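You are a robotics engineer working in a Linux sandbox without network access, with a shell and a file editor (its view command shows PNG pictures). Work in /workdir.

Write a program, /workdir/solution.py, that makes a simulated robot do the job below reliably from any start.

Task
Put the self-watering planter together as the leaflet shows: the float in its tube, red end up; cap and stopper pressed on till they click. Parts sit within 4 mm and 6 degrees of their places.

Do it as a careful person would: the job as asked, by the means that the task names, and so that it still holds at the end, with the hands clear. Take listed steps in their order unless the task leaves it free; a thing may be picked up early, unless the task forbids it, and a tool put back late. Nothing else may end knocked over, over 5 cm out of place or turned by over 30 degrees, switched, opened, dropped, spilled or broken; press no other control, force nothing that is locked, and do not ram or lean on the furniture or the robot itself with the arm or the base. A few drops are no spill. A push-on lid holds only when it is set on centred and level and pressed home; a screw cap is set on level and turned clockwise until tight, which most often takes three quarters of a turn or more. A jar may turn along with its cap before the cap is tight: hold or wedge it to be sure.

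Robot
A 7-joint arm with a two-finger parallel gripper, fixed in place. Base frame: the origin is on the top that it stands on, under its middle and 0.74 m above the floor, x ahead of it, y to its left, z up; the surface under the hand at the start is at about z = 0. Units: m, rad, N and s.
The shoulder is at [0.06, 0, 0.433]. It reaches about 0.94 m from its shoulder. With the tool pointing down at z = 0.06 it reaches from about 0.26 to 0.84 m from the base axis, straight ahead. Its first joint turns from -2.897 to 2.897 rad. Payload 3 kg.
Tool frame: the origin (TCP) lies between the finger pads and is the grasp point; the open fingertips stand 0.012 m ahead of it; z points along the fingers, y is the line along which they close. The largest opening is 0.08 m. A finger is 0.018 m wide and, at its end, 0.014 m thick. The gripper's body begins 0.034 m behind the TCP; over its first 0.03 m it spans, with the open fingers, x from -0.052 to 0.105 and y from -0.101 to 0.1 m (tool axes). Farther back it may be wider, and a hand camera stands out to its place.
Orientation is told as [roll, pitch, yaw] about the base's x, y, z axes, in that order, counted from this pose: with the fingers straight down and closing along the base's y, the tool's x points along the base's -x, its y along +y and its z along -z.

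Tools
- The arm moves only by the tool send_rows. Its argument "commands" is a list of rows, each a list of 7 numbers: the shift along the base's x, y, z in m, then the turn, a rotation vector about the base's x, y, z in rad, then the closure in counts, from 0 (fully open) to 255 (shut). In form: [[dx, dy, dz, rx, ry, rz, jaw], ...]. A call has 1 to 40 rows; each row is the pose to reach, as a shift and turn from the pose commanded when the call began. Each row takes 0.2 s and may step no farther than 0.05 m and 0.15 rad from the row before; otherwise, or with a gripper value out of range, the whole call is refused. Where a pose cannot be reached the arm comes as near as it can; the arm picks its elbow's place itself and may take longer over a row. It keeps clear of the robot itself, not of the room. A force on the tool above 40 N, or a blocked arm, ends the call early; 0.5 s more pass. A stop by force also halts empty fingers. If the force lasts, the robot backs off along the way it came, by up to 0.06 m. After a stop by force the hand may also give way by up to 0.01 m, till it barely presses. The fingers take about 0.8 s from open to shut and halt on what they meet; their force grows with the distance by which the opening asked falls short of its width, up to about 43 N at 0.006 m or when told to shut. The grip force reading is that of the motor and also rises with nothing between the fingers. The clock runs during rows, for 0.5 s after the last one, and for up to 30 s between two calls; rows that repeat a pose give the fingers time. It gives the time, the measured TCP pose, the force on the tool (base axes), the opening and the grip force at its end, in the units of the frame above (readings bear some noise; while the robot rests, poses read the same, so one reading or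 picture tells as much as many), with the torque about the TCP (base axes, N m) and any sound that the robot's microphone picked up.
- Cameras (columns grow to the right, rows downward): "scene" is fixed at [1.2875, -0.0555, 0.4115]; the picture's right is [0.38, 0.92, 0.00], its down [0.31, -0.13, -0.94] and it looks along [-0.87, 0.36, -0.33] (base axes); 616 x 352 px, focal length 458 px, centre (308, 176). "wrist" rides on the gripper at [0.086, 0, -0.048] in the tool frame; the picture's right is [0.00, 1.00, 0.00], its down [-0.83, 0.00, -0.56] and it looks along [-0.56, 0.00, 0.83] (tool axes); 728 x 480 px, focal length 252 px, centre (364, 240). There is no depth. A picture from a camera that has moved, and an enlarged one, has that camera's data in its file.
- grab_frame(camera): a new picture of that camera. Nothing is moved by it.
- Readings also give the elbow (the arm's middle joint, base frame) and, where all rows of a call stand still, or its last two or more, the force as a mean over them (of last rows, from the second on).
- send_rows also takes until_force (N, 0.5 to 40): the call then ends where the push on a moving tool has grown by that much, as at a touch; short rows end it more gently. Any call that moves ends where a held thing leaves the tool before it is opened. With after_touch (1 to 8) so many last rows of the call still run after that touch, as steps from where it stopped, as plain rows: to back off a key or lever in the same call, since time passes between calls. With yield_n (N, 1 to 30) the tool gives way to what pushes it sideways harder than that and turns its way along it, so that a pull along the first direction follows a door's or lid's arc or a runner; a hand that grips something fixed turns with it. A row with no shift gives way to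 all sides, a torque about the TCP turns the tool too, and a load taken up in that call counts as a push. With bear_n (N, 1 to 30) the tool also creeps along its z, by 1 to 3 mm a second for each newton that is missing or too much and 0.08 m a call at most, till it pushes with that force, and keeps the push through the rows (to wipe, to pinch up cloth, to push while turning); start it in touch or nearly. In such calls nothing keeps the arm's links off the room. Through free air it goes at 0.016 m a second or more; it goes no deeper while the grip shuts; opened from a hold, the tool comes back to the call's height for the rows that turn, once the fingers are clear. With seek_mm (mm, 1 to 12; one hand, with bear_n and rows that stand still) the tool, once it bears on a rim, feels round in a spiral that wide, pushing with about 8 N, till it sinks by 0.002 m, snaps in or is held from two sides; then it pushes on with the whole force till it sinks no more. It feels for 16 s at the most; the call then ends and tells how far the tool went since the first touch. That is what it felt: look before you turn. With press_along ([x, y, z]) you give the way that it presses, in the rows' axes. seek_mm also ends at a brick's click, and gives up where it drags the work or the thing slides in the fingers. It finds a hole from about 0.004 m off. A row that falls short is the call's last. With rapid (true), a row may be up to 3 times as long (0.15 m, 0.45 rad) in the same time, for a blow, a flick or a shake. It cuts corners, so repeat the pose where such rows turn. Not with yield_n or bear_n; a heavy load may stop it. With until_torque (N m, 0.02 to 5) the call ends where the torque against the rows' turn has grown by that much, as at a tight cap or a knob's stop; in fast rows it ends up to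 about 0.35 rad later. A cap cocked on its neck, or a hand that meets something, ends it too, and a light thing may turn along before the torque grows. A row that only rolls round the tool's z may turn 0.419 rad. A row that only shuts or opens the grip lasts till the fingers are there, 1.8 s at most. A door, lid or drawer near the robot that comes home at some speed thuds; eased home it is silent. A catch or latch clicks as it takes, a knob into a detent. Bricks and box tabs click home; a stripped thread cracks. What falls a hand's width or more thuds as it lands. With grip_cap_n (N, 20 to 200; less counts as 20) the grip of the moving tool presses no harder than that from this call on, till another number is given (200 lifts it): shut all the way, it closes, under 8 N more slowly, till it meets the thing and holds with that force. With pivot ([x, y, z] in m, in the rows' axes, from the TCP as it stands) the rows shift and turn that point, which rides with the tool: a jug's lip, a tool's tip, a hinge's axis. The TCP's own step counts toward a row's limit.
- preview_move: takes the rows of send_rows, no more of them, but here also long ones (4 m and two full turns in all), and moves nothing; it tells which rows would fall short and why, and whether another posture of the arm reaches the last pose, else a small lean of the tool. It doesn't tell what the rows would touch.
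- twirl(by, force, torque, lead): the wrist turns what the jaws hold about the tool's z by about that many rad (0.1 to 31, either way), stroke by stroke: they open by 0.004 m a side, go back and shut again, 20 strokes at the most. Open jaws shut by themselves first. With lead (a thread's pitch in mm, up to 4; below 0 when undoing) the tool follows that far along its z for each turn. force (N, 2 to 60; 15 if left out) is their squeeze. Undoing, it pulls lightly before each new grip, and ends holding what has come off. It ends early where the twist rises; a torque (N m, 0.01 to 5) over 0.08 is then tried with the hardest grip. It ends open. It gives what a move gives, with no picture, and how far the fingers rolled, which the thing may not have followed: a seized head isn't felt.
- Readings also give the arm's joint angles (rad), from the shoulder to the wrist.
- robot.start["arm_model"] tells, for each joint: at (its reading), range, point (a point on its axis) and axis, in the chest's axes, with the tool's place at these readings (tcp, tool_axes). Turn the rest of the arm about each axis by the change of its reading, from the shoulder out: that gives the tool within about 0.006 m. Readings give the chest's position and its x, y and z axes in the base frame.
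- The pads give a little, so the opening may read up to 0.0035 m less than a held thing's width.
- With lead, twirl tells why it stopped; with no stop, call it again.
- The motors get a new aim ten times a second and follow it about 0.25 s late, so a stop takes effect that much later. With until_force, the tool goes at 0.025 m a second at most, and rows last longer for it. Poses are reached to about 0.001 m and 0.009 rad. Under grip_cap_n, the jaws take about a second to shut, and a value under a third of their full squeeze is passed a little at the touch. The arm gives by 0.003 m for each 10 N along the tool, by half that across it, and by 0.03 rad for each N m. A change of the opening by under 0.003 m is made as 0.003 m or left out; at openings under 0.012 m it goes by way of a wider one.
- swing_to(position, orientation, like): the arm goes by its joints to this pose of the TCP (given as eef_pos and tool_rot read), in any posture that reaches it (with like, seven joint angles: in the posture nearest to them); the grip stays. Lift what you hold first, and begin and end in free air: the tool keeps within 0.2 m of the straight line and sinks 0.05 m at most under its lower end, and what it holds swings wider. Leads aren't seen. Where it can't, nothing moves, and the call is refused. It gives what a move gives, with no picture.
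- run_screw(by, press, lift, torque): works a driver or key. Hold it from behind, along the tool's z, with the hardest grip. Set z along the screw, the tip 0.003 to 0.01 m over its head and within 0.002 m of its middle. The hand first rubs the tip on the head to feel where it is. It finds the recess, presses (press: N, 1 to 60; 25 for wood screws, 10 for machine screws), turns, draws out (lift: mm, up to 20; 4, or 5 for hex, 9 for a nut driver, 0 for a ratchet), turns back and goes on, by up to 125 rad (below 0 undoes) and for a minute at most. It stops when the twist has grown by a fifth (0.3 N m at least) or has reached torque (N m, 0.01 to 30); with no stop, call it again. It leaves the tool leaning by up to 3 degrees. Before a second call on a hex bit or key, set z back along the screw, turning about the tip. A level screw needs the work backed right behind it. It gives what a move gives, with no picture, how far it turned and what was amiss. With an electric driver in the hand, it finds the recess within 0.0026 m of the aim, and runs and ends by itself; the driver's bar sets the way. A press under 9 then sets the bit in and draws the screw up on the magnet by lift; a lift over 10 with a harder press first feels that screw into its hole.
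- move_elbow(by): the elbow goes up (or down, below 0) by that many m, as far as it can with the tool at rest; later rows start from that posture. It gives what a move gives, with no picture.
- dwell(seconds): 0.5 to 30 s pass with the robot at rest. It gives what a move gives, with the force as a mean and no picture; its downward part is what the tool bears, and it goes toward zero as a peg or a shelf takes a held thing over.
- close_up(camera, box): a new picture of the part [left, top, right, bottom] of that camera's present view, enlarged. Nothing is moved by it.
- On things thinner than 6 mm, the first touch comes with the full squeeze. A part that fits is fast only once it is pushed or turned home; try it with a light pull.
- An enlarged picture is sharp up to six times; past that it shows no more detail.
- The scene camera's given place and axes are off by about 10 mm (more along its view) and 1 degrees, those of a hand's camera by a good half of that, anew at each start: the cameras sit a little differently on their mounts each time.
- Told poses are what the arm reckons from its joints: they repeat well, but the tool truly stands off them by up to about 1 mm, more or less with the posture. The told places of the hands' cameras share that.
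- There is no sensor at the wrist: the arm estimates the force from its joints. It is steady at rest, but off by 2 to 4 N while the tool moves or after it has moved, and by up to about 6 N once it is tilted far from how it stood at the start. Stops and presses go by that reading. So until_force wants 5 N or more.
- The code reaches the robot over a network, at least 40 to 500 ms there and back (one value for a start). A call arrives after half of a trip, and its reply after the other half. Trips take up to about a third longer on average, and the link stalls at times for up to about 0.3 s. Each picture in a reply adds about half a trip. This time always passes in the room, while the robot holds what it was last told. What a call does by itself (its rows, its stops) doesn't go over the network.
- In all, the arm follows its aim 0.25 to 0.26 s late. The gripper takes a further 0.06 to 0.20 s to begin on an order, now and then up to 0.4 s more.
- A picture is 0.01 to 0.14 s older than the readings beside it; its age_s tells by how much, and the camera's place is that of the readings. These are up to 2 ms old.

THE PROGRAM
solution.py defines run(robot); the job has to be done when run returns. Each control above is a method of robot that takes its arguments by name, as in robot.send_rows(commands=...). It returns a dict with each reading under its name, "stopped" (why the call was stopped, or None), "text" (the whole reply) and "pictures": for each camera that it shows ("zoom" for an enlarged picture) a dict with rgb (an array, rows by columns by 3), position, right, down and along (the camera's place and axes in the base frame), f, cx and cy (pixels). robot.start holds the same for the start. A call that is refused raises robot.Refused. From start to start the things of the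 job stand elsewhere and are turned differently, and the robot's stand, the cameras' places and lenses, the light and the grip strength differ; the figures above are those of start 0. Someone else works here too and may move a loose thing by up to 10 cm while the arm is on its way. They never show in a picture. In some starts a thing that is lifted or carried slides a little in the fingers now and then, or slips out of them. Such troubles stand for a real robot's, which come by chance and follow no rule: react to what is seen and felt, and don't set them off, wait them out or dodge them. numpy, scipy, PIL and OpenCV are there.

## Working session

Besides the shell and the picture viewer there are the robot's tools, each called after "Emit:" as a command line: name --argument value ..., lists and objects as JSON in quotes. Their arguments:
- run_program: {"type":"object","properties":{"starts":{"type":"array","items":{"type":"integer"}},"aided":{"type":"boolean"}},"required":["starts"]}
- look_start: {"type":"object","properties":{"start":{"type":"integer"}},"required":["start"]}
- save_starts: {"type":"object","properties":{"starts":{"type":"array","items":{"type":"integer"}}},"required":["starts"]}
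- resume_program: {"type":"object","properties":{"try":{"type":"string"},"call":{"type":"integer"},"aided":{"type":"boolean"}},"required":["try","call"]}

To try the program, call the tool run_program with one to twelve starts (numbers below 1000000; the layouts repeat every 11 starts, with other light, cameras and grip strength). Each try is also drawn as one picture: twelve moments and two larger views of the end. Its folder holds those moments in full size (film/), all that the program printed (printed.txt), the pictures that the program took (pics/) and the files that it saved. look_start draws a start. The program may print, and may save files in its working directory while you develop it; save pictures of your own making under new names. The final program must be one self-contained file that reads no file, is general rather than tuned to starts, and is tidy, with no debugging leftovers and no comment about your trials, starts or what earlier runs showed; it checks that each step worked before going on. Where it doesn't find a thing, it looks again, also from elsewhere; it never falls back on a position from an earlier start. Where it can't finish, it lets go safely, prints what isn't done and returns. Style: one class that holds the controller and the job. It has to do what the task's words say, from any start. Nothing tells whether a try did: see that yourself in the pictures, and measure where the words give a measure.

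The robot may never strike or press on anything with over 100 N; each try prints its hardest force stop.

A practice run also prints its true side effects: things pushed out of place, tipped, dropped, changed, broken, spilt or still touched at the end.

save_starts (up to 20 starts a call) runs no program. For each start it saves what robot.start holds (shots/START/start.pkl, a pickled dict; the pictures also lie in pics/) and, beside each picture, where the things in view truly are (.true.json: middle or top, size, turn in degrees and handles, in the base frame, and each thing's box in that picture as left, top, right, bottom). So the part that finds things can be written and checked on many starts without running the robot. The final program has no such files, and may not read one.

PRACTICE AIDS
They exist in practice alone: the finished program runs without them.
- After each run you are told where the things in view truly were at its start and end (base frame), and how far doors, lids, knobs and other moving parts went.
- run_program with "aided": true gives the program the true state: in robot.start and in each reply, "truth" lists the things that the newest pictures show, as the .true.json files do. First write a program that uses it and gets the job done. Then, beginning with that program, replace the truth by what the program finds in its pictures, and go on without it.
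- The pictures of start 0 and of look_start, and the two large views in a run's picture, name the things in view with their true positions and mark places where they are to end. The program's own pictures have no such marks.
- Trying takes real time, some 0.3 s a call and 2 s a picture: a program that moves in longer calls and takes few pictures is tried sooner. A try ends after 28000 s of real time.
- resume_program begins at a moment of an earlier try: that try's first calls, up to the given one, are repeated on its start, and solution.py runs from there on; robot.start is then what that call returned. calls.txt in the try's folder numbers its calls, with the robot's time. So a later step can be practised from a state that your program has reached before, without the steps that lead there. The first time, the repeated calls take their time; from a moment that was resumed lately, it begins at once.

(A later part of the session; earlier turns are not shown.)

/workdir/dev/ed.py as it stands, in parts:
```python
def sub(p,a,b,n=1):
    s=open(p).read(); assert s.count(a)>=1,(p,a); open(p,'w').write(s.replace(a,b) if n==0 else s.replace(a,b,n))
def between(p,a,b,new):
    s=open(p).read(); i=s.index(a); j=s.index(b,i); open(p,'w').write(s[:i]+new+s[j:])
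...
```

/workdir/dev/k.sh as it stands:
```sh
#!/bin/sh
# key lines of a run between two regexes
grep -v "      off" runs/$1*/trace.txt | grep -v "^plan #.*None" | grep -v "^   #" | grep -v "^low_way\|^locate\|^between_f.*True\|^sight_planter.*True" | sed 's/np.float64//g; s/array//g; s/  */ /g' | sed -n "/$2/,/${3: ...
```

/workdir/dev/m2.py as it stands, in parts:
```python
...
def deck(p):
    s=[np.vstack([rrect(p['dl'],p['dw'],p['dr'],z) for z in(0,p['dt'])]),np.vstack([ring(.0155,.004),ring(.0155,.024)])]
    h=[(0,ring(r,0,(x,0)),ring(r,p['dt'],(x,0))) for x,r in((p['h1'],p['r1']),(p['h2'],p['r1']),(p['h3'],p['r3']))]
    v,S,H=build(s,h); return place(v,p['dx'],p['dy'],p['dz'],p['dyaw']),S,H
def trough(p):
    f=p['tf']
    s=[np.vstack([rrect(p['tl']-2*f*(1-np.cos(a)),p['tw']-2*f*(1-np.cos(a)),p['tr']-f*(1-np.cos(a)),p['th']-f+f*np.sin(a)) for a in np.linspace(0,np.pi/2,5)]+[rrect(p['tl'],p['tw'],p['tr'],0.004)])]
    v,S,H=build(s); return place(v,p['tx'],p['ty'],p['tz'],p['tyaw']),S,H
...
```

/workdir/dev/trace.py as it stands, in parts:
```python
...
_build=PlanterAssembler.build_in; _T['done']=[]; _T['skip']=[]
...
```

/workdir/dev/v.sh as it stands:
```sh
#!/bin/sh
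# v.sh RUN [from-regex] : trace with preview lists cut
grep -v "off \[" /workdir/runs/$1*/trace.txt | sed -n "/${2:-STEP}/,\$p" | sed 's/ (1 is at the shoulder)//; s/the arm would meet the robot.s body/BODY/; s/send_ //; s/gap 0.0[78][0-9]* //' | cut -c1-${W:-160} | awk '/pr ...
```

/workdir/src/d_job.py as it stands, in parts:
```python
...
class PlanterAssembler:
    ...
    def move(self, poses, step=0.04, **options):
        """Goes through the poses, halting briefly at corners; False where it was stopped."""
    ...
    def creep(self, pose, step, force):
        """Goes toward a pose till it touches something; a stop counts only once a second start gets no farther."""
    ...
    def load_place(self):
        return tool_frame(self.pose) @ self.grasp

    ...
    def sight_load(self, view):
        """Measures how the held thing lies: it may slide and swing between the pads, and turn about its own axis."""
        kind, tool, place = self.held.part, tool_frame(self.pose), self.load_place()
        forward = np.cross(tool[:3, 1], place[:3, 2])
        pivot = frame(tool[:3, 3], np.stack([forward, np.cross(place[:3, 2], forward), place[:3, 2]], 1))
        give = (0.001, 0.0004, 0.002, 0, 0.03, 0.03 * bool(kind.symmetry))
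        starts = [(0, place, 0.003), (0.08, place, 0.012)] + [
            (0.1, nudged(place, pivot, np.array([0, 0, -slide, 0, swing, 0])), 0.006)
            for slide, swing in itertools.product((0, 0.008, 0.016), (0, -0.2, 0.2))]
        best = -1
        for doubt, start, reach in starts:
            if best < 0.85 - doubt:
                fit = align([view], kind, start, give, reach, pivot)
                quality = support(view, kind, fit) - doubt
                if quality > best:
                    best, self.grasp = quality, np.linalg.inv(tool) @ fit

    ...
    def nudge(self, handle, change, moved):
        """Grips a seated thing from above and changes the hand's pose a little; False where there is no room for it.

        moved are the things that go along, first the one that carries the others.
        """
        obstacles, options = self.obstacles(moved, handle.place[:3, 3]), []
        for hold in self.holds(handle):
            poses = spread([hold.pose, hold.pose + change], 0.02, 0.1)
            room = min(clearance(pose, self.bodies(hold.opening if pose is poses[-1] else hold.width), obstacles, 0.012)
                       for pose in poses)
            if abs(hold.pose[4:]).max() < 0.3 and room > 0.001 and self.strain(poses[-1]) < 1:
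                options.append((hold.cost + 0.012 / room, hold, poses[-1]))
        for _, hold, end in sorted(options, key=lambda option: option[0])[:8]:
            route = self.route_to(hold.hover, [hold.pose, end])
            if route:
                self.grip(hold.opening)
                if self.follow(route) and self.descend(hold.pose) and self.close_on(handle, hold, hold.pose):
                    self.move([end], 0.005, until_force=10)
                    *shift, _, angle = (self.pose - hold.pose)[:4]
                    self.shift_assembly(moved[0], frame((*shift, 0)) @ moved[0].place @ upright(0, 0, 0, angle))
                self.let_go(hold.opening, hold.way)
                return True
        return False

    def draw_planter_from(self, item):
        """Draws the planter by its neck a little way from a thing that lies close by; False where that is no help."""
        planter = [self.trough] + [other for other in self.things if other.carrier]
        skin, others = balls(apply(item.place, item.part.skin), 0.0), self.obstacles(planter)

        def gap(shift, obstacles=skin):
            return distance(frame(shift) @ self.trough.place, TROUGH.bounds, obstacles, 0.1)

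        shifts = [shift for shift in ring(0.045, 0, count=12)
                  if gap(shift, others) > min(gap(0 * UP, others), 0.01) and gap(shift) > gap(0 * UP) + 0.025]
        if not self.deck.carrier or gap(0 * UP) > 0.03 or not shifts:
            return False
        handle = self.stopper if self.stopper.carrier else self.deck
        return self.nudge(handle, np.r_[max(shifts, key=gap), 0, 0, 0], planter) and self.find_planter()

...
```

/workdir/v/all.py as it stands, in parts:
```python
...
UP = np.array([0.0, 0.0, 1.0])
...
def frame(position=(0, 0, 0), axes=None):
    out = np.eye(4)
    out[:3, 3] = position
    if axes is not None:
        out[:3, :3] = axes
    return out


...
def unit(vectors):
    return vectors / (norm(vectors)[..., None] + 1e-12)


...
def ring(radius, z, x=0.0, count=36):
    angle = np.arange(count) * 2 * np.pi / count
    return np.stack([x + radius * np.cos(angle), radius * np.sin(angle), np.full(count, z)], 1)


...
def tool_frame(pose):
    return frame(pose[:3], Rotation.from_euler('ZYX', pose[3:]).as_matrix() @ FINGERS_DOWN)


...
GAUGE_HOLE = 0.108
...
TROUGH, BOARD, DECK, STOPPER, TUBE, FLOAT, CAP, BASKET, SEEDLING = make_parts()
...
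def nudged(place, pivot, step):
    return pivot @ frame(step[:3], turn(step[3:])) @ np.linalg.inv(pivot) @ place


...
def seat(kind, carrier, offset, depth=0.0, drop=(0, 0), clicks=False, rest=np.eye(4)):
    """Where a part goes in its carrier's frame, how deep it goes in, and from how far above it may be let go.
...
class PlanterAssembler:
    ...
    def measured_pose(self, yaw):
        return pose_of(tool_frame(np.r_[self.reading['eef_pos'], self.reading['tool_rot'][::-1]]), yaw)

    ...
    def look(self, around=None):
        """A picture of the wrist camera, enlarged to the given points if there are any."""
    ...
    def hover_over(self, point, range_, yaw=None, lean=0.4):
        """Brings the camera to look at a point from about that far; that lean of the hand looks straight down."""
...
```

View /workdir/v/a.png

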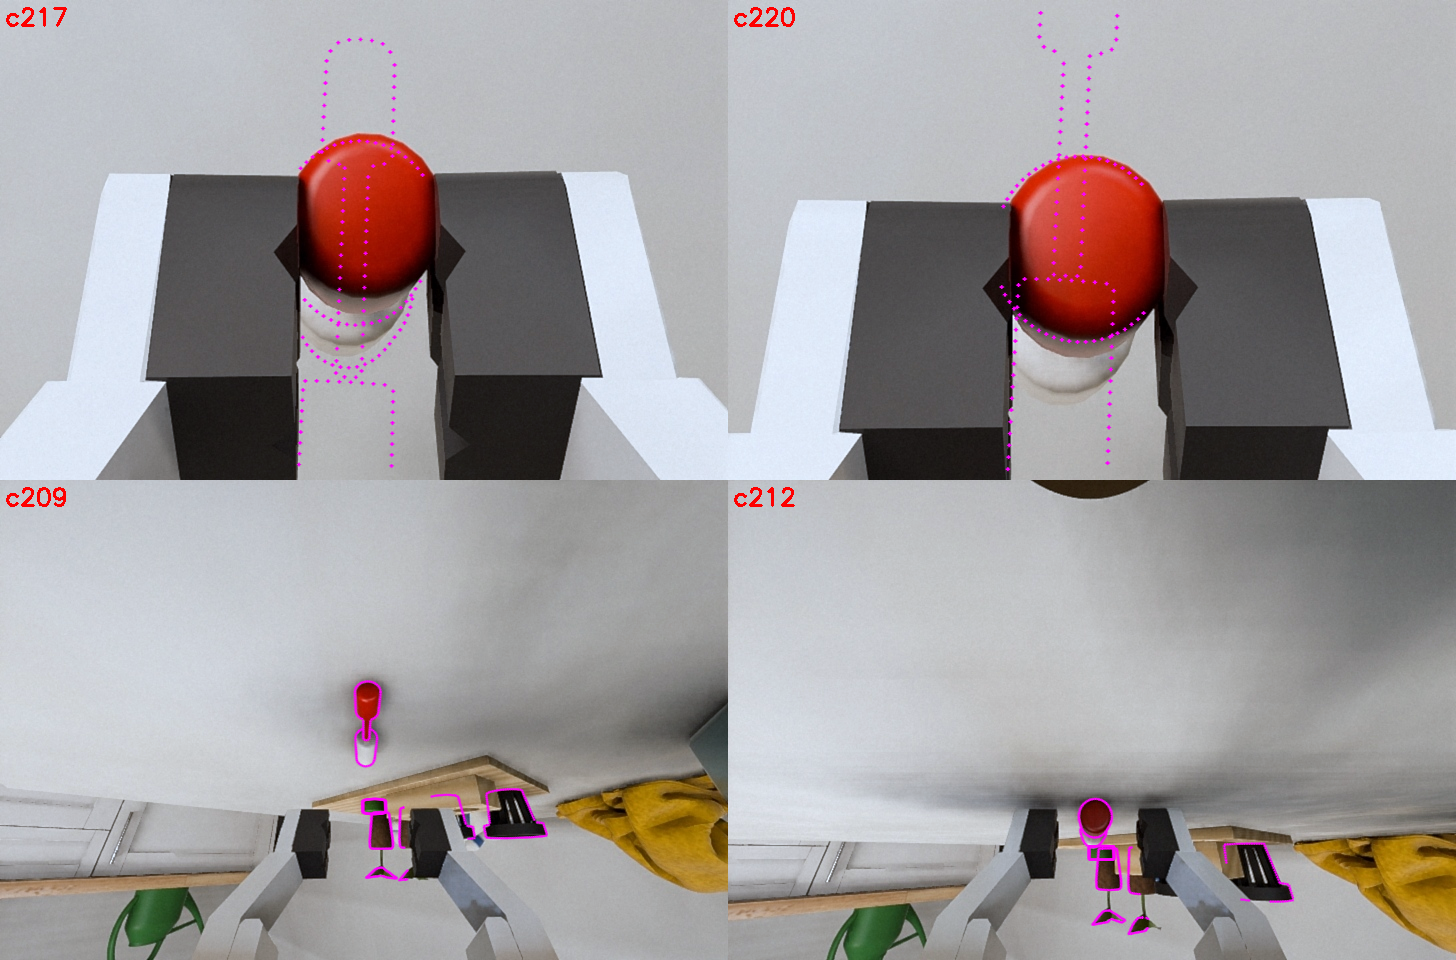

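```bash
cd /workdir && grep "^   #" runs/067*/trace.txt | grep -v "touch\|preview" | awk 'length>125' | cut -c1-230 | head -8;  W=190 N=60 dev/k.sh 067 'pick #417'
```

```text
   #123 t270 send_ [0.469 0.238 0.154] [ 0.28 -0.13  0.  ] gap 0.08 G0 F [-0.1, -0.6, 0.6] q [ 0.9  0.4 -0.3  2.5  0.4  0.1 -0. ]    
   #125 t273 send_ [0.528 0.255 0.223] [0.27 0.41 0.  ] gap 0.08 G0 F [-2.8, 1.0, -0.9] q [ 0.9  0.5 -0.4  1.9  0.3  1.2 -0. ]    
   #128 t278 send_ [0.456 0.232 0.163] [ 0.26 -0.    0.  ] gap 0.08 G0 F [-1.0, -0.1, 1.6] q [ 1.   0.3 -0.4  2.5  0.4  0.3 -0. ]    
   #131 t284 send_ [0.453 0.232 0.162] [ 2.36 -0.    0.  ] gap 0.08 G0 F [-3.3, -0.4, 0.0] q [ 0.5  0.3  0.   2.5  0.   0.3 -1.8]    
   #134 t296 send_ [0.434 0.313 0.23 ] [ 2.35  0.4  -0.  ] gap 0.08 G0 F [2.7, -1.2, 0.8] q [ 0.8  0.2 -0.   2.4 -0.7  0.6 -1. ]    
   #137 t314 send_ [0.434 0.312 0.23 ] [ 2.35  0.4  -0.  ] gap 0.049 G0 F [2.6, -1.3, 0.9] q [ 0.8  0.2 -0.   2.4 -0.7  0.6 -1. ]    
   #138 t316 send_ [0.305 0.265 0.151] [2.4 0.  0. ] gap 0.049 G0 F [-0.9, 0.2, -0.3] q [ 0.8  0.2 -0.   2.8 -0.   0.1 -1.6]    
   #139 t320 send_ [0.305 0.265 0.096] [ 2.4  0.  -0. ] gap 0.049 G0 F [-0.6, -1.2, 1.3] q [ 0.8  0.4 -0.   2.8 -0.  -0.  -1.6] 7   
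pick #417 18.3s (True, 'float', '')
sight_load #424 0.1s ('float@[0.349 0.233 0.183] err[-6. -6.7 0.4] tilt11.1/0', (0.98))
sight_load #427 0.0s ('float@[0.355 0.241 0.183] err[-5.4 -5.9 -2.2] tilt0.6/11', (0.89))
lower #448 0.1s (False, 'float', ([ 1. , -1.6, 46.6]), 31, ([ 0.96, 0.91, -0. ]))
sight_load #452 0.0s ('float@[0.355 0.241 0.182] err[ -0.4 -11.3 -4. ] tilt0.4/16', (0.83))
lower #509 0.4s (False, 'float', ([ 2.6, -1. , 40.2]), 27, ([1.61, 0.92, 0. ]))
insert #512 6.6s (False, 'float')
sight_load #515 0.2s ('float@[0.525 0.088 0.078] err[ -1. -18.9 -8.5] tilt0.4/27', (0.66))
lower #517 0.0s (True, 'float', ([-0.1, 0.7, -2.6]), 0, ([ 1.57, 0.92, -0. ]))
insert #519 1.6s (True, 'float')
find_planter #522 0.6s (True, 'trough@[0.25 0.265 0.035] err[-1. -1.3 -0.1] dyaw0.9 tilt0.0/0')
find #532 6.9s (True, 'float@[0.527 0.078 0.007] err[-0.2 -0.4 -0.1] tilt90.5/91')
plan #533 14.2s ('float', (([ 0.527, 0.036, 0.017, 1.577, -0.48 , 0. ]), (0.03), ([0., 0., 1.]), (7.14)))
refresh #536 0.2s (True, 'float@[0.526 0.078 0.007] err[-0.5 0.1 -0.1] tilt90.5/91')
pick #541 26.5s (True, 'float', '')
sight_load #544 0.1s ('float@[0.353 0.233 0.182] err[-3.1 -6.7 -0.5] tilt9.8/1', (0.85))
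sight_load #547 0.0s ('float@[0.355 0.241 0.183] err[-3.3 -6.8 -2.1] tilt0.1/10', (0.88))
lower #569 0.2s (False, 'float', ([ 1.1, -0.9, 56.8]), 31, ([ 1.35, 0.93, -0. ]))
sight_load #573 0.0s ('float@[0.354 0.241 0.183] err[-9.3 -2.5 -2.4] tilt0.1/12', (0.95))
lower #630 0.4s (False, 'float', ([ 3.6, -1.4, 50.7]), 27, ([ 0.3 , 0.93, -0. ]))
insert #633 6.1s (False, 'float')
sight_load #636 0.0s ('float@[0.525 0.089 0.077] err[-13. -2.3 -6. ] tilt0.3/17', (0.84))
lower #638 0.0s (True, 'float', ([-0.1, -0.2, -2.9]), 0, ([ 0.26, 0.94, -0. ]))
insert #640 1.8s (True, 'float')
find_planter #643 0.6s (True, 'trough@[0.25 0.265 0.035] err[-0.8 -1.4 -0.1] dyaw0.9 tilt0.0/0')
find #653 7.5s (True, 'float@[0.502 0.082 0.007] err[-1.9 0.4 -0.1] tilt90.5/91')
plan #662 11.0s ('float', (([ 0.461, 0.072, 0.017, 3.397, 0.58 , -0. ]), (0.03), ([0., 0., 1.]), (7.18)))
refresh #665 0.1s (True, 'float@[0.502 0.082 0.007] err[-1.6 0. -0.1] tilt90.5/91')
pick #670 24.7s (True, 'float', '')
sight_load #673 0.0s ('float@[0.353 0.24 0.182] err[-0.8 0.1 2. ] tilt0.5/1', (0.89))
lower #675 0.0s (True, 'float', ([ 0.1, 0.6, 30.1]), 31, ([ 3.44, -0.99, 0. ]))
insert #677 1.7s (True, 'float')
inspect #678 0.1s (True, 'float@[0.354 0.241 0.058] err[-0.7 -0.2 0.3] tilt0.0/0', ([0.3, 0.6, 0. ]))
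```

```bash
cd /workdir && grep -o "q \[[^]]*\].*" runs/067*/trace.txt | sed 's/q \[[^]]*\]//; s/row [0-9]*//' | sort | uniq -c | sort -rn | head; grep -o "q \[[^]]*\].*" runs/063_start238/trace.txt | sed 's/q \[[^]]*\]//; s/row [0-9]*//' | sort | uniq -c | sort -rn | head -20; python3 - <<'E'
exec(open('dev/ed.py').read())
between(D,'''        """Measures how the held thing lies''','''        best = -1''','''        """Measures how the held thing lies: it may slide and swing between the pads, and turn about its own axis.

        Seen end on, the float's head hides how it swings.
        """
        kind, tool, place = self.held.part, tool_frame(self.pose), self.load_place()
        forward = np.cross(tool[:3, 1], place[:3, 2])
        pivot = frame(tool[:3, 3], np.stack([forward, np.cross(place[:3, 2], forward), place[:3, 2]], 1))
        swings = (0,) if kind is FLOAT and abs(unit((tool - view.eye)[:3, 3]) @ place[:3, 2]) > 0.94 else (0, -0.2, 0.2)
        give = (0.001, 0.0004, 0.002, 0, 0.03 * any(swings), 0.03 * bool(kind.symmetry))
        starts = [(0, place, 0.003), (0.08, place, 0.012)] + [
            (0.1, nudged(place, pivot, np.array([0, 0, -slide, 0, swing, 0])), 0.006)
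            for slide, swing in itertools.product((0, 0.008, 0.016), swings)]
''')
sub(D,"self.move([end], 0.005, until_force=10)\n                    *shift","self.creep(end, 0.005, 15)\n                    *shift")
between(D,'''        shifts = [shift for shift in ring(0.045''','''        if not self.deck.carrier or gap''','''        if self.trough.origin is None:
            self.trough.origin = self.trough.place
        shifts = [shift for shift in ring(0.044, 0, count=12) + (self.trough.origin - self.trough.place)[:3, 3]
                  if gap(shift, others) > min(gap(0 * UP, others), 0.01) and gap(shift) > gap(0 * UP) + 0.02]
''')
E
grep -n "def creep" -A12 src/d_job.py; awk 'length>120 {print FILENAME": "FNR}' src/*.py; ./mk.sh
```

```text
    157  6  : touch 
    145     
     85  15   
     12  7   
      6  6   
      3  10  : touch 
      1  8  : touch 
      1  10   
      1    : the held thing left the tool 
    492     
     37  7   
     30  15   
     23  6  : touch 
      6  6   
      3  10   
      2  15  : touch 
      1  7  : touch 
      1  6  : the held thing left the tool 
      1  20 snap : the force on the tool passed its limit at 40 N (the readings are from after the stop) 
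      1  12  : touch 
148:    def creep(self, pose, step, force):
149-        """Goes toward a pose till it touches something; a stop counts only once a second start gets no farther."""
150-        load = self.held
151-        for attempt in range(8):
152-            before = self.pose
153-            if self.move([before, pose], step, until_force=force + 2 * (attempt > 1)) or self.held is not load:
154-                return
155-            if attempt and norm((self.pose - before)[:3]) < 0.002 or norm((self.pose - pose)[:3]) < 0.005:
156-                return
157-
158-    def grip(self, opening):
159-        self.jaw = float(255 * (1 - min(opening, 0.08) / 0.08))
160-        self.send([self.pose])
2312 solution.py
```

Emit:
resume_program --try "063_start238" --call 122 --aided true

```text
start 238: the program ran to its end; ended at 547 s after 127 calls; force stops 0; side effects: none; picture: runs/068_start238/film.png
truly, at the start (base frame, m): planter trough middle [0.305, 0.265, 0.035], turned -13.0 degrees; planter deck middle [0.007, 0.274, 0.012], turned 7.0 degrees; gauge tube middle [0.545, 0.235, 0.061], turned 0.0 degrees; gauge float middle [0.605, 0.235, 0.053], turned 0.0 degrees; net basket middle [0.535, 0.315, 0.032], turned 0.0 degrees; seedling plug middle [0.675, 0.315, 0.056], turned 0.0 degrees; net basket middle [0.607, 0.315, 0.032], turned 0.0 degrees; seedling plug middle [0.738, 0.315, 0.056], turned 0.0 degrees; filler stopper middle [0.735, 0.235, 0.021], turned 0.0 degrees; gauge cap middle [0.67, 0.235, 0.016], turned 0.0 degrees; yellow t-shirt middle [0.426, 0.508, 0.032], its own corners (two of the hem, then the upper outer ends) [[0.43, 0.429, 0.001], [0.422, 0.501, 0.001], [0.524, 0.557, 0.001], [0.349, 0.453,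 0.001]], the middle of its top edge [0.448, 0.592, 0.005], 20% lying open; planter leaflet middle [-0.015, 0.529, 0.133], turned -7.0 degrees; seedling board middle [0.635, 0.28, 0.018], turned 0.0 degrees
truly, at the end (base frame, m): planter trough middle [0.266, 0.267, 0.035], turned -13.0 degrees; planter deck middle [0.264, 0.266, 0.07], turned -13.0 degrees; gauge tube middle [0.369, 0.242, 0.062], turned 3.0 degrees; gauge float middle [0.368, 0.241, 0.058], turned -159.0 degrees; net basket middle [0.535, 0.315, 0.032], turned 0.0 degrees; seedling plug middle [0.675, 0.315, 0.056], turned 0.0 degrees; net basket middle [0.599, 0.286, 0.032], turned 2.0 degrees; seedling plug middle [0.738, 0.315, 0.056], turned 0.0 degrees; filler stopper middle [0.264, 0.266, 0.084], turned 2.0 degrees; gauge cap middle [0.67, 0.235, 0.016], turned 0.0 degrees; yellow t-shirt middle [0.426, 0.508, 0.032], its own corners (two of the hem, then the upper outer ends) [[0.43, 0.429, 0.001], [0.422, 0.501, 0.001], [0.524, 0.557, 0.001], [0.349, 0.453, 0.001]], the middle of its top edge [0.448, 0.592, 0.005], 20% lying open; seedling board middle [0.635, 0.28, 0.018], turned 0.0 degrees
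True
```

```bash
cd /workdir && cat runs/068*/printed.txt; W=170 N=60 dev/k.sh 068 '.'; echo /workdir/runs/063_start237/state_76.pkl > dev/resume.txt; grep -n "DROP tube" -A3 runs/063_start237/trace.txt | cut -c1-150
```

```text
True
find #132 7.1s (True, 'float@[0.455 0.232 0.007] err[-1.4 -0.3 -0.1] tilt90.5/91')
pick #132 11.5s (False, 'float', '')
refresh #135 0.2s (True, 'float@[0.455 0.232 0.007] err[-1.2 -0.1 -0.1] tilt90.5/91')
pick #135 4.3s (False, 'float', '')
nudge #143 11.5s (True, ([-0.044, 0. , 0. , 0. , 0. , 0. ]), 'trough@[0.264 0.265 0.035] err[-41.5 0.1 -0.1] dyaw0.7 tilt0.0/0')
find_planter #146 0.5s (True, 'trough@[0.264 0.264 0.035] err[-2.1 -2.5 -0.1] dyaw0.8 tilt0.0/0')
plan #147 0.8s ('float', (([ 0.47 , 0.255, 0.015, 3.733, 0.08 , -0. ]), (0.042), ([0., 0., 1.]), (12.43)))
refresh #150 0.1s (True, 'float@[0.455 0.232 0.007] err[-0.8 0.5 -0.1] tilt90.5/91')
pick #155 5.0s (True, 'float', 'aside')
sight_load #158 0.2s ('float@[0.515 0.089 0.041] err[-3.8 -1.1 -0.9] tilt91.4/91', (0.67))
lower #160 0.0s (True, 'float', ([ 0.5, 0.2, -0.3]), 0, ([ 3.35, 0.07, -0. ]))
insert #162 2.0s (True, 'float')
find #172 7.3s (True, 'float@[0.517 0.09 0.007] err[-1.8 -0. -0.1] tilt90.5/91')
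plan #173 0.6s ('float', (([ 0.477, 0.082, 0.017, 0.203, -0.48 , 0. ]), (0.03), ([0., 0., 1.]), (4.62)))
refresh #176 0.2s (True, 'float@[0.518 0.091 0.007] err[-1.4 0.6 -0.1] tilt90.5/91')
pick #182 14.7s (True, 'float', 'aside')
find #195 7.1s (True, 'float@[0.511 0.09 0.007] err[-1.5 -0.2 -0.1] tilt90.5/91')
plan #204 2.1s ('float', (([ 0.469, 0.081, 0.017, 3.353, 0.58 , -0. ]), (0.03), ([0., 0., 1.]), (4.67)))
refresh #207 0.1s (True, 'float@[0.511 0.09 0.007] err[-1.3 -0.3 -0.1] tilt90.5/91')
pick #212 15.5s (True, 'float', 'aside')
sight_load #215 0.0s ('float@[0.514 0.089 0.08 ] err[-1. -0.3 1.6] tilt0.8/1', (0.89))
lower #217 0.0s (True, 'float', ([0.8, 0.5, 1.5]), 0, ([ 3.27, -0.99, -0. ]))
insert #219 1.2s (True, 'float')
find #229 6.6s (True, 'float@[0.515 0.09 0.044] err[-1.1 -0.2 0. ] tilt0.0/0')
plan #230 8.7s ('float', (([0.515, 0.09 , 0.084, 0. , 0. , 0. ]), (0.03), ([0., 0., 1.]), (3.63)))
refresh #233 0.2s (True, 'float@[0.516 0.09 0.044] err[-0.2 -0.1 0. ] tilt0.0/0')
pick #238 21.2s (True, 'float', '')
sight_load #241 0.0s ('float@[0.37 0.242 0.183] err[ 0.6 0.1 -0.5] tilt0.6/0', (1.0))
lower #243 0.0s (True, 'float', ([ 0.1, -0.4, 30.7]), 31, ([0.04, 0.02, 0. ]))
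insert #245 1.8s (True, 'float')
inspect #246 0.1s (True, 'float@[0.37 0.241 0.058] err[1.5 0. 0.3] tilt0.0/0', ([-0. , -0.5, 0. ]))
139:DROP tube 3
140-   #87 t192 send_ [0.475 0.255 0.181] [2.06 0.   0.  ] gap 0.0 G19 F [0.6, 0.1, -1.0] q [ 0.3  0.3  0.2  2.4 -0.2  0.4 -1.4]    
141-   #88 t194 send_ [0.475 0.255 0.181] [2.06 0.   0.  ] gap 0.0301 G0 F [0.5, 0.1, -1.0] q [ 0.3  0.3  0.2  2.4 -0.2  0.4 -1.4]    
142-      off [0.0, -0.1, -0.1, 0.0, 0.0, 0.0]
```

```bash
cd /workdir && W=200 dev/v.sh 068 'plan #173' | sed -n 1,16p;  W=200 dev/v.sh 067 'plan #235' | sed -n 1,14p; cat > dev/exp.py <<'E'
A.reading=A.robot._r.start; A.pose=A.measured_pose(None); A.robot.n=88
_T['skip']=[]; vars(A).pop('survey'); vars(A).pop('find_planter')
A.tube.origin=A.tube.place; A.tube.place=frame((0.475,0.255,0.09)); A.tube.missing=True
print(bool(_build(A,seat(TUBE, A.deck, (GAUGE_HOLE, 0, -0.0485), 0.0535))))
A.hover_over(A.trough.place[:3,3],0.3); A.look()
E
```

```text
plan #173 0.6s ('float', (array([ 0.477,  0.082,  0.017,  0.203, -0.48 ,  0.   ]), np.float64(0.03), array([0., 0., 1.]), np.float64(4.62)))
   #174 t395 [0.519 0.091 0.162] [ 0.  0. -0.] gap 0.0304 G0 F [-0.9, -0.1, 1.5] q [ 0.9  0.4 -0.6  2.5  0.6  0.4 -0.2]    
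   #175 t399 [0.476 0.081 0.072] [ 0.2  -0.48  0.  ] gap 0.0304 G0 F [1.6, -1.3, 0.5] q [ 1.   0.7 -0.6  2.4  2.6  0.4 -2.2]    
refresh #176 0.2s (True, 'float@[0.518 0.091 0.007] err[-1.4  0.6 -0.1] tilt90.5/91')
   #177 t400 [0.478 0.083 0.072] [ 0.2  -0.48  0.  ] gap 0.0304 G0 F [0.7, -2.0, 0.1] q [ 1.   0.7 -0.6  2.4  2.6  0.4 -2.2]    
   #178 t404 [0.477 0.082 0.017] [ 0.21 -0.48 -0.  ] gap 0.0304 G0 F [0.8, -2.5, 3.2] q [ 1.   0.9 -0.6  2.3  2.7  0.5 -2.2] 7   
between_fingers #179 0.1s (np.True_, 'float@[0.518 0.091 0.007] err[-1.4  0.6 -0.1] tilt90.5/91')
   #180 t406 [0.477 0.082 0.017] [ 0.21 -0.48 -0.  ] gap 0.0103 G40 F [0.8, -2.6, 3.2] q [ 1.   0.9 -0.6  2.3  2.7  0.5 -2.2]    
   #181 t408 [0.476 0.082 0.062] [ 0.21 -0.48 -0.  ] gap 0.0 G28 F [0.5, -1.5, -0.5] q [ 1.   0.8 -0.6  2.4  2.7  0.4 -2.2]   row 5: the held thing left the tool 
   #182 t409 [0.476 0.082 0.062] [ 0.21 -0.48 -0.  ] gap 0.0191 G0 F [0.4, -1.5, -0.5] q [ 1.   0.8 -0.6  2.4  2.7  0.4 -2.2]    
pick #182 14.7s (True, 'float', 'aside')
   #183 t410 [0.476 0.082 0.061] [ 0.21 -0.48 -0.  ] G0 F [0.5, -1.6, -0.5] q [ 1.   0.8 -0.6  2.4  2.7  0.4 -2.2]    
   #185 t414 [0.484 0.    0.261] [ 0.02 -0.48 -0.  ] G0 F [1.0, -0.8, 0.9] q [ 0.8  0.  -0.6  2.6  2.  -0.1 -1.8]    
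   #186 t417 swing [ 0.48  -0.     0.333] [0. 0. 0.] G0 F [-0.2, 0.1, -0.7] q [ 0.  -0.2 -0.   2.6  0.   0.8 -0. ]    
   #188 t420 [0.578 0.092 0.222] [ 0.   0.4 -0. ] G0 F [-3.2, 0.2, -0.2] q [0.1 0.4 0.1 2.  0.  1.1 0.1]    
   #191 t425 [0.512 0.09  0.162] [ 0. -0.  0.] G0 F [-0.4, -0.8, 0.5] q [ 0.1  0.3  0.1  2.5 -0.1  0.3  0.2]    
plan #235 0.6s ('float', (array([ 0.47 ,  0.034,  0.017,  0.757, -0.48 ,  0.   ]), np.float64(0.03), array([0., 0., 1.]), np.float64(4.7)))
   #236 t557 [0.499 0.063 0.162] [ 1.83  0.   -0.  ] gap 0.0297 G0 F [-0.6, -0.7, 0.0] q [ 0.3  0.3 -0.1  2.6  0.1  0.3 -1.8]    
   #237 t561 [0.469 0.035 0.072] [ 0.76 -0.48 -0.  ] gap 0.0297 G0 F [0.3, -2.7, 1.9] q [-0.1  0.6  0.2  2.4  2.3  0.3 -3. ]    
refresh #238 0.1s (True, 'float@[0.5   0.063 0.007] err[-1.5  0.  -0.1] tilt90.5/91')
   #239 t563 [0.469 0.035 0.072] [ 0.76 -0.48 -0.  ] gap 0.0297 G0 F [0.3, -2.7, 1.9] q [-0.1  0.6  0.2  2.4  2.3  0.3 -3. ]    
   #240 t567 [0.47  0.034 0.016] [ 0.76 -0.48 -0.  ] gap 0.0297 G0 F [0.4, -1.1, 1.5] q [-0.   0.7  0.1  2.3  2.4  0.4 -3.1] 7   
between_fingers #241 0.1s (np.True_, 'float@[0.5   0.063 0.007] err[-1.5  0.  -0.1] tilt90.5/91')
   #242 t568 [0.47  0.034 0.017] [ 0.76 -0.48  0.01] gap 0.0106 G40 F [1.1, -2.0, 2.4] q [-0.   0.7  0.1  2.3  2.3  0.4 -3.1]    
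   #243 t570 [0.469 0.034 0.061] [ 0.77 -0.48 -0.  ] gap 0.0106 G40 F [1.3, -0.6, 0.9] q [-0.1  0.6  0.1  2.4  2.3  0.3 -3. ]    
pick #243 12.7s (True, 'float', 'aside')
low_way #243 0.6s [[0.47, 0.03, 0.06, 0.77], [0.47, 0.03, 0.06, 0.77], [0.53, 0.1, 0.06, 0.77]]
   #245 t574 [0.518 0.082 0.061] [ 0.77 -0.48 -0.  ] gap 0.0 G31 F [0.2, -1.2, 0.2] q [ 0.3  0.6 -0.1  2.3  2.2  0.3 -2.7]   row 6: the held thing left the tool 
   #246 t575 [0.518 0.083 0.061] [ 0.77 -0.48 -0.  ] gap 0.0191 G0 F [0.2, -1.3, 0.5] q [ 0.3  0.6 -0.1  2.3  2.2  0.4 -2.7]    
insert #246 1.1s (False, 'float')
```

Emit:
resume_program --try "063_start237" --call 88 --aided true

```text
start 237: the program ran to its end; ended at 254 s after 30 calls; force stops 0; side effects: none; picture: runs/069_start237/film.png
truly, at the start (base frame, m): planter trough middle [0.305, 0.3, 0.035], turned -11.0 degrees; planter deck middle [0.012, 0.276, 0.012], turned 16.0 degrees; gauge tube middle [0.544, 0.229, 0.061], turned 0.0 degrees; gauge float middle [0.604, 0.229, 0.053], turned 0.0 degrees; net basket middle [0.534, 0.309, 0.032], turned 0.0 degrees; seedling plug middle [0.674, 0.31, 0.056], turned 0.0 degrees; net basket middle [0.606, 0.309, 0.032], turned 0.0 degrees; seedling plug middle [0.737, 0.31, 0.056], turned 0.0 degrees; filler stopper middle [0.734, 0.23, 0.021], turned 0.0 degrees; gauge cap middle [0.669, 0.23, 0.016], turned 0.0 degrees; yellow t-shirt middle [0.426, 0.508, 0.032], its own corners (two of the hem, then the upper outer ends) [[0.431, 0.429, 0.001], [0.422, 0.501, 0.001], [0.524, 0.557, 0.001], [0.349, 0.453, 0.001]], the middle of its top edge [0.448, 0.592, 0.005], 20% lying open; planter leaflet middle [0.041, 0.533, 0.133], turned 3.0 degrees
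truly, at the end (base frame, m): planter trough middle [0.305, 0.3, 0.035], turned -11.0 degrees; planter deck middle [0.305, 0.299, 0.07], turned -11.0 degrees; gauge tube middle [0.411, 0.278, 0.062], turned -5.0 degrees; gauge float middle [0.603, 0.229, 0.053], turned 0.0 degrees; net basket middle [0.533, 0.309, 0.032], turned 0.0 degrees; seedling plug middle [0.673, 0.31, 0.056], turned 0.0 degrees; net basket middle [0.605, 0.309, 0.032], turned 0.0 degrees; seedling plug middle [0.736, 0.31, 0.056], turned 0.0 degrees; filler stopper middle [0.305, 0.299, 0.084], turned -4.0 degrees; gauge cap middle [0.668, 0.23, 0.016], turned 0.0 degrees; yellow t-shirt middle [0.426, 0.508, 0.032], its own corners (two of the hem, then the upper outer ends) [[0.431, 0.429, 0.001], [0.422, 0.501, 0.001], [0.524, 0.557, 0.001], [0.349, 0.453, 0.001]], the middle of its top edge [0.448, 0.592, 0.005], 20% lying open; seedling board middle [0.633, 0.274, 0.018], turned 0.0 degrees; planter leaflet middle [0.041, 0.533, 0.133], turned 3.0 degrees
truly, parts that move: brown carton back bottom flap turns from 90 (shut) to 0 (open) degrees: 0 at the start, 0 to 0 on the way, 0 at the end; brown carton front bottom flap turns from 90 (shut) to 0 (open) degrees: 0 at the start, 0 to 0 on the way, 0 at the end; brown carton left bottom flap turns from 90 (shut) to 0 (open) degrees: 0 at the start, 0 to 0 on the way, 0 at the end
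True
```

```bash
cd /workdir && cat runs/069*/printed.txt; W=170 N=60 dev/k.sh 069 '.'
```

```text
True
find #98 7.7s (True, 'tube@[0.483 0.251 0.052] err[-0.6 0.2 0. ] tilt0.0/0')
plan #99 0.8s ('tube', (([0.483, 0.251, 0.091, 0.262, 0. , 0. ]), (0.04), ([0., 0., 1.]), (0.86)))
refresh #102 0.4s (True, 'tube@[0.485 0.252 0.052] err[0.9 0.5 0. ] tilt0.0/0')
pick #107 18.1s (True, 'tube', '')
sight_load #110 0.0s ('tube@[0.41 0.28 0.141] err[ 0.5 0.1 -0. ] tilt0.5/1', (0.76))
lower #112 0.0s (True, 'tube', ([ 0.3, 0.1, -0.4]), 0, ([ 0.2, 0. , -0. ]))
insert #114 1.4s (True, 'tube')
inspect #115 0.1s (True, 'tube@[0.412 0.279 0.063] err[0.7 0.7 0.7] tilt0.0/0', ([0.3, 0.2, 0. ]))
```

```bash
cd /workdir && rm dev/exp.py; cp -r src src_069; cat dev/drops.txt
```

```text
{}
```

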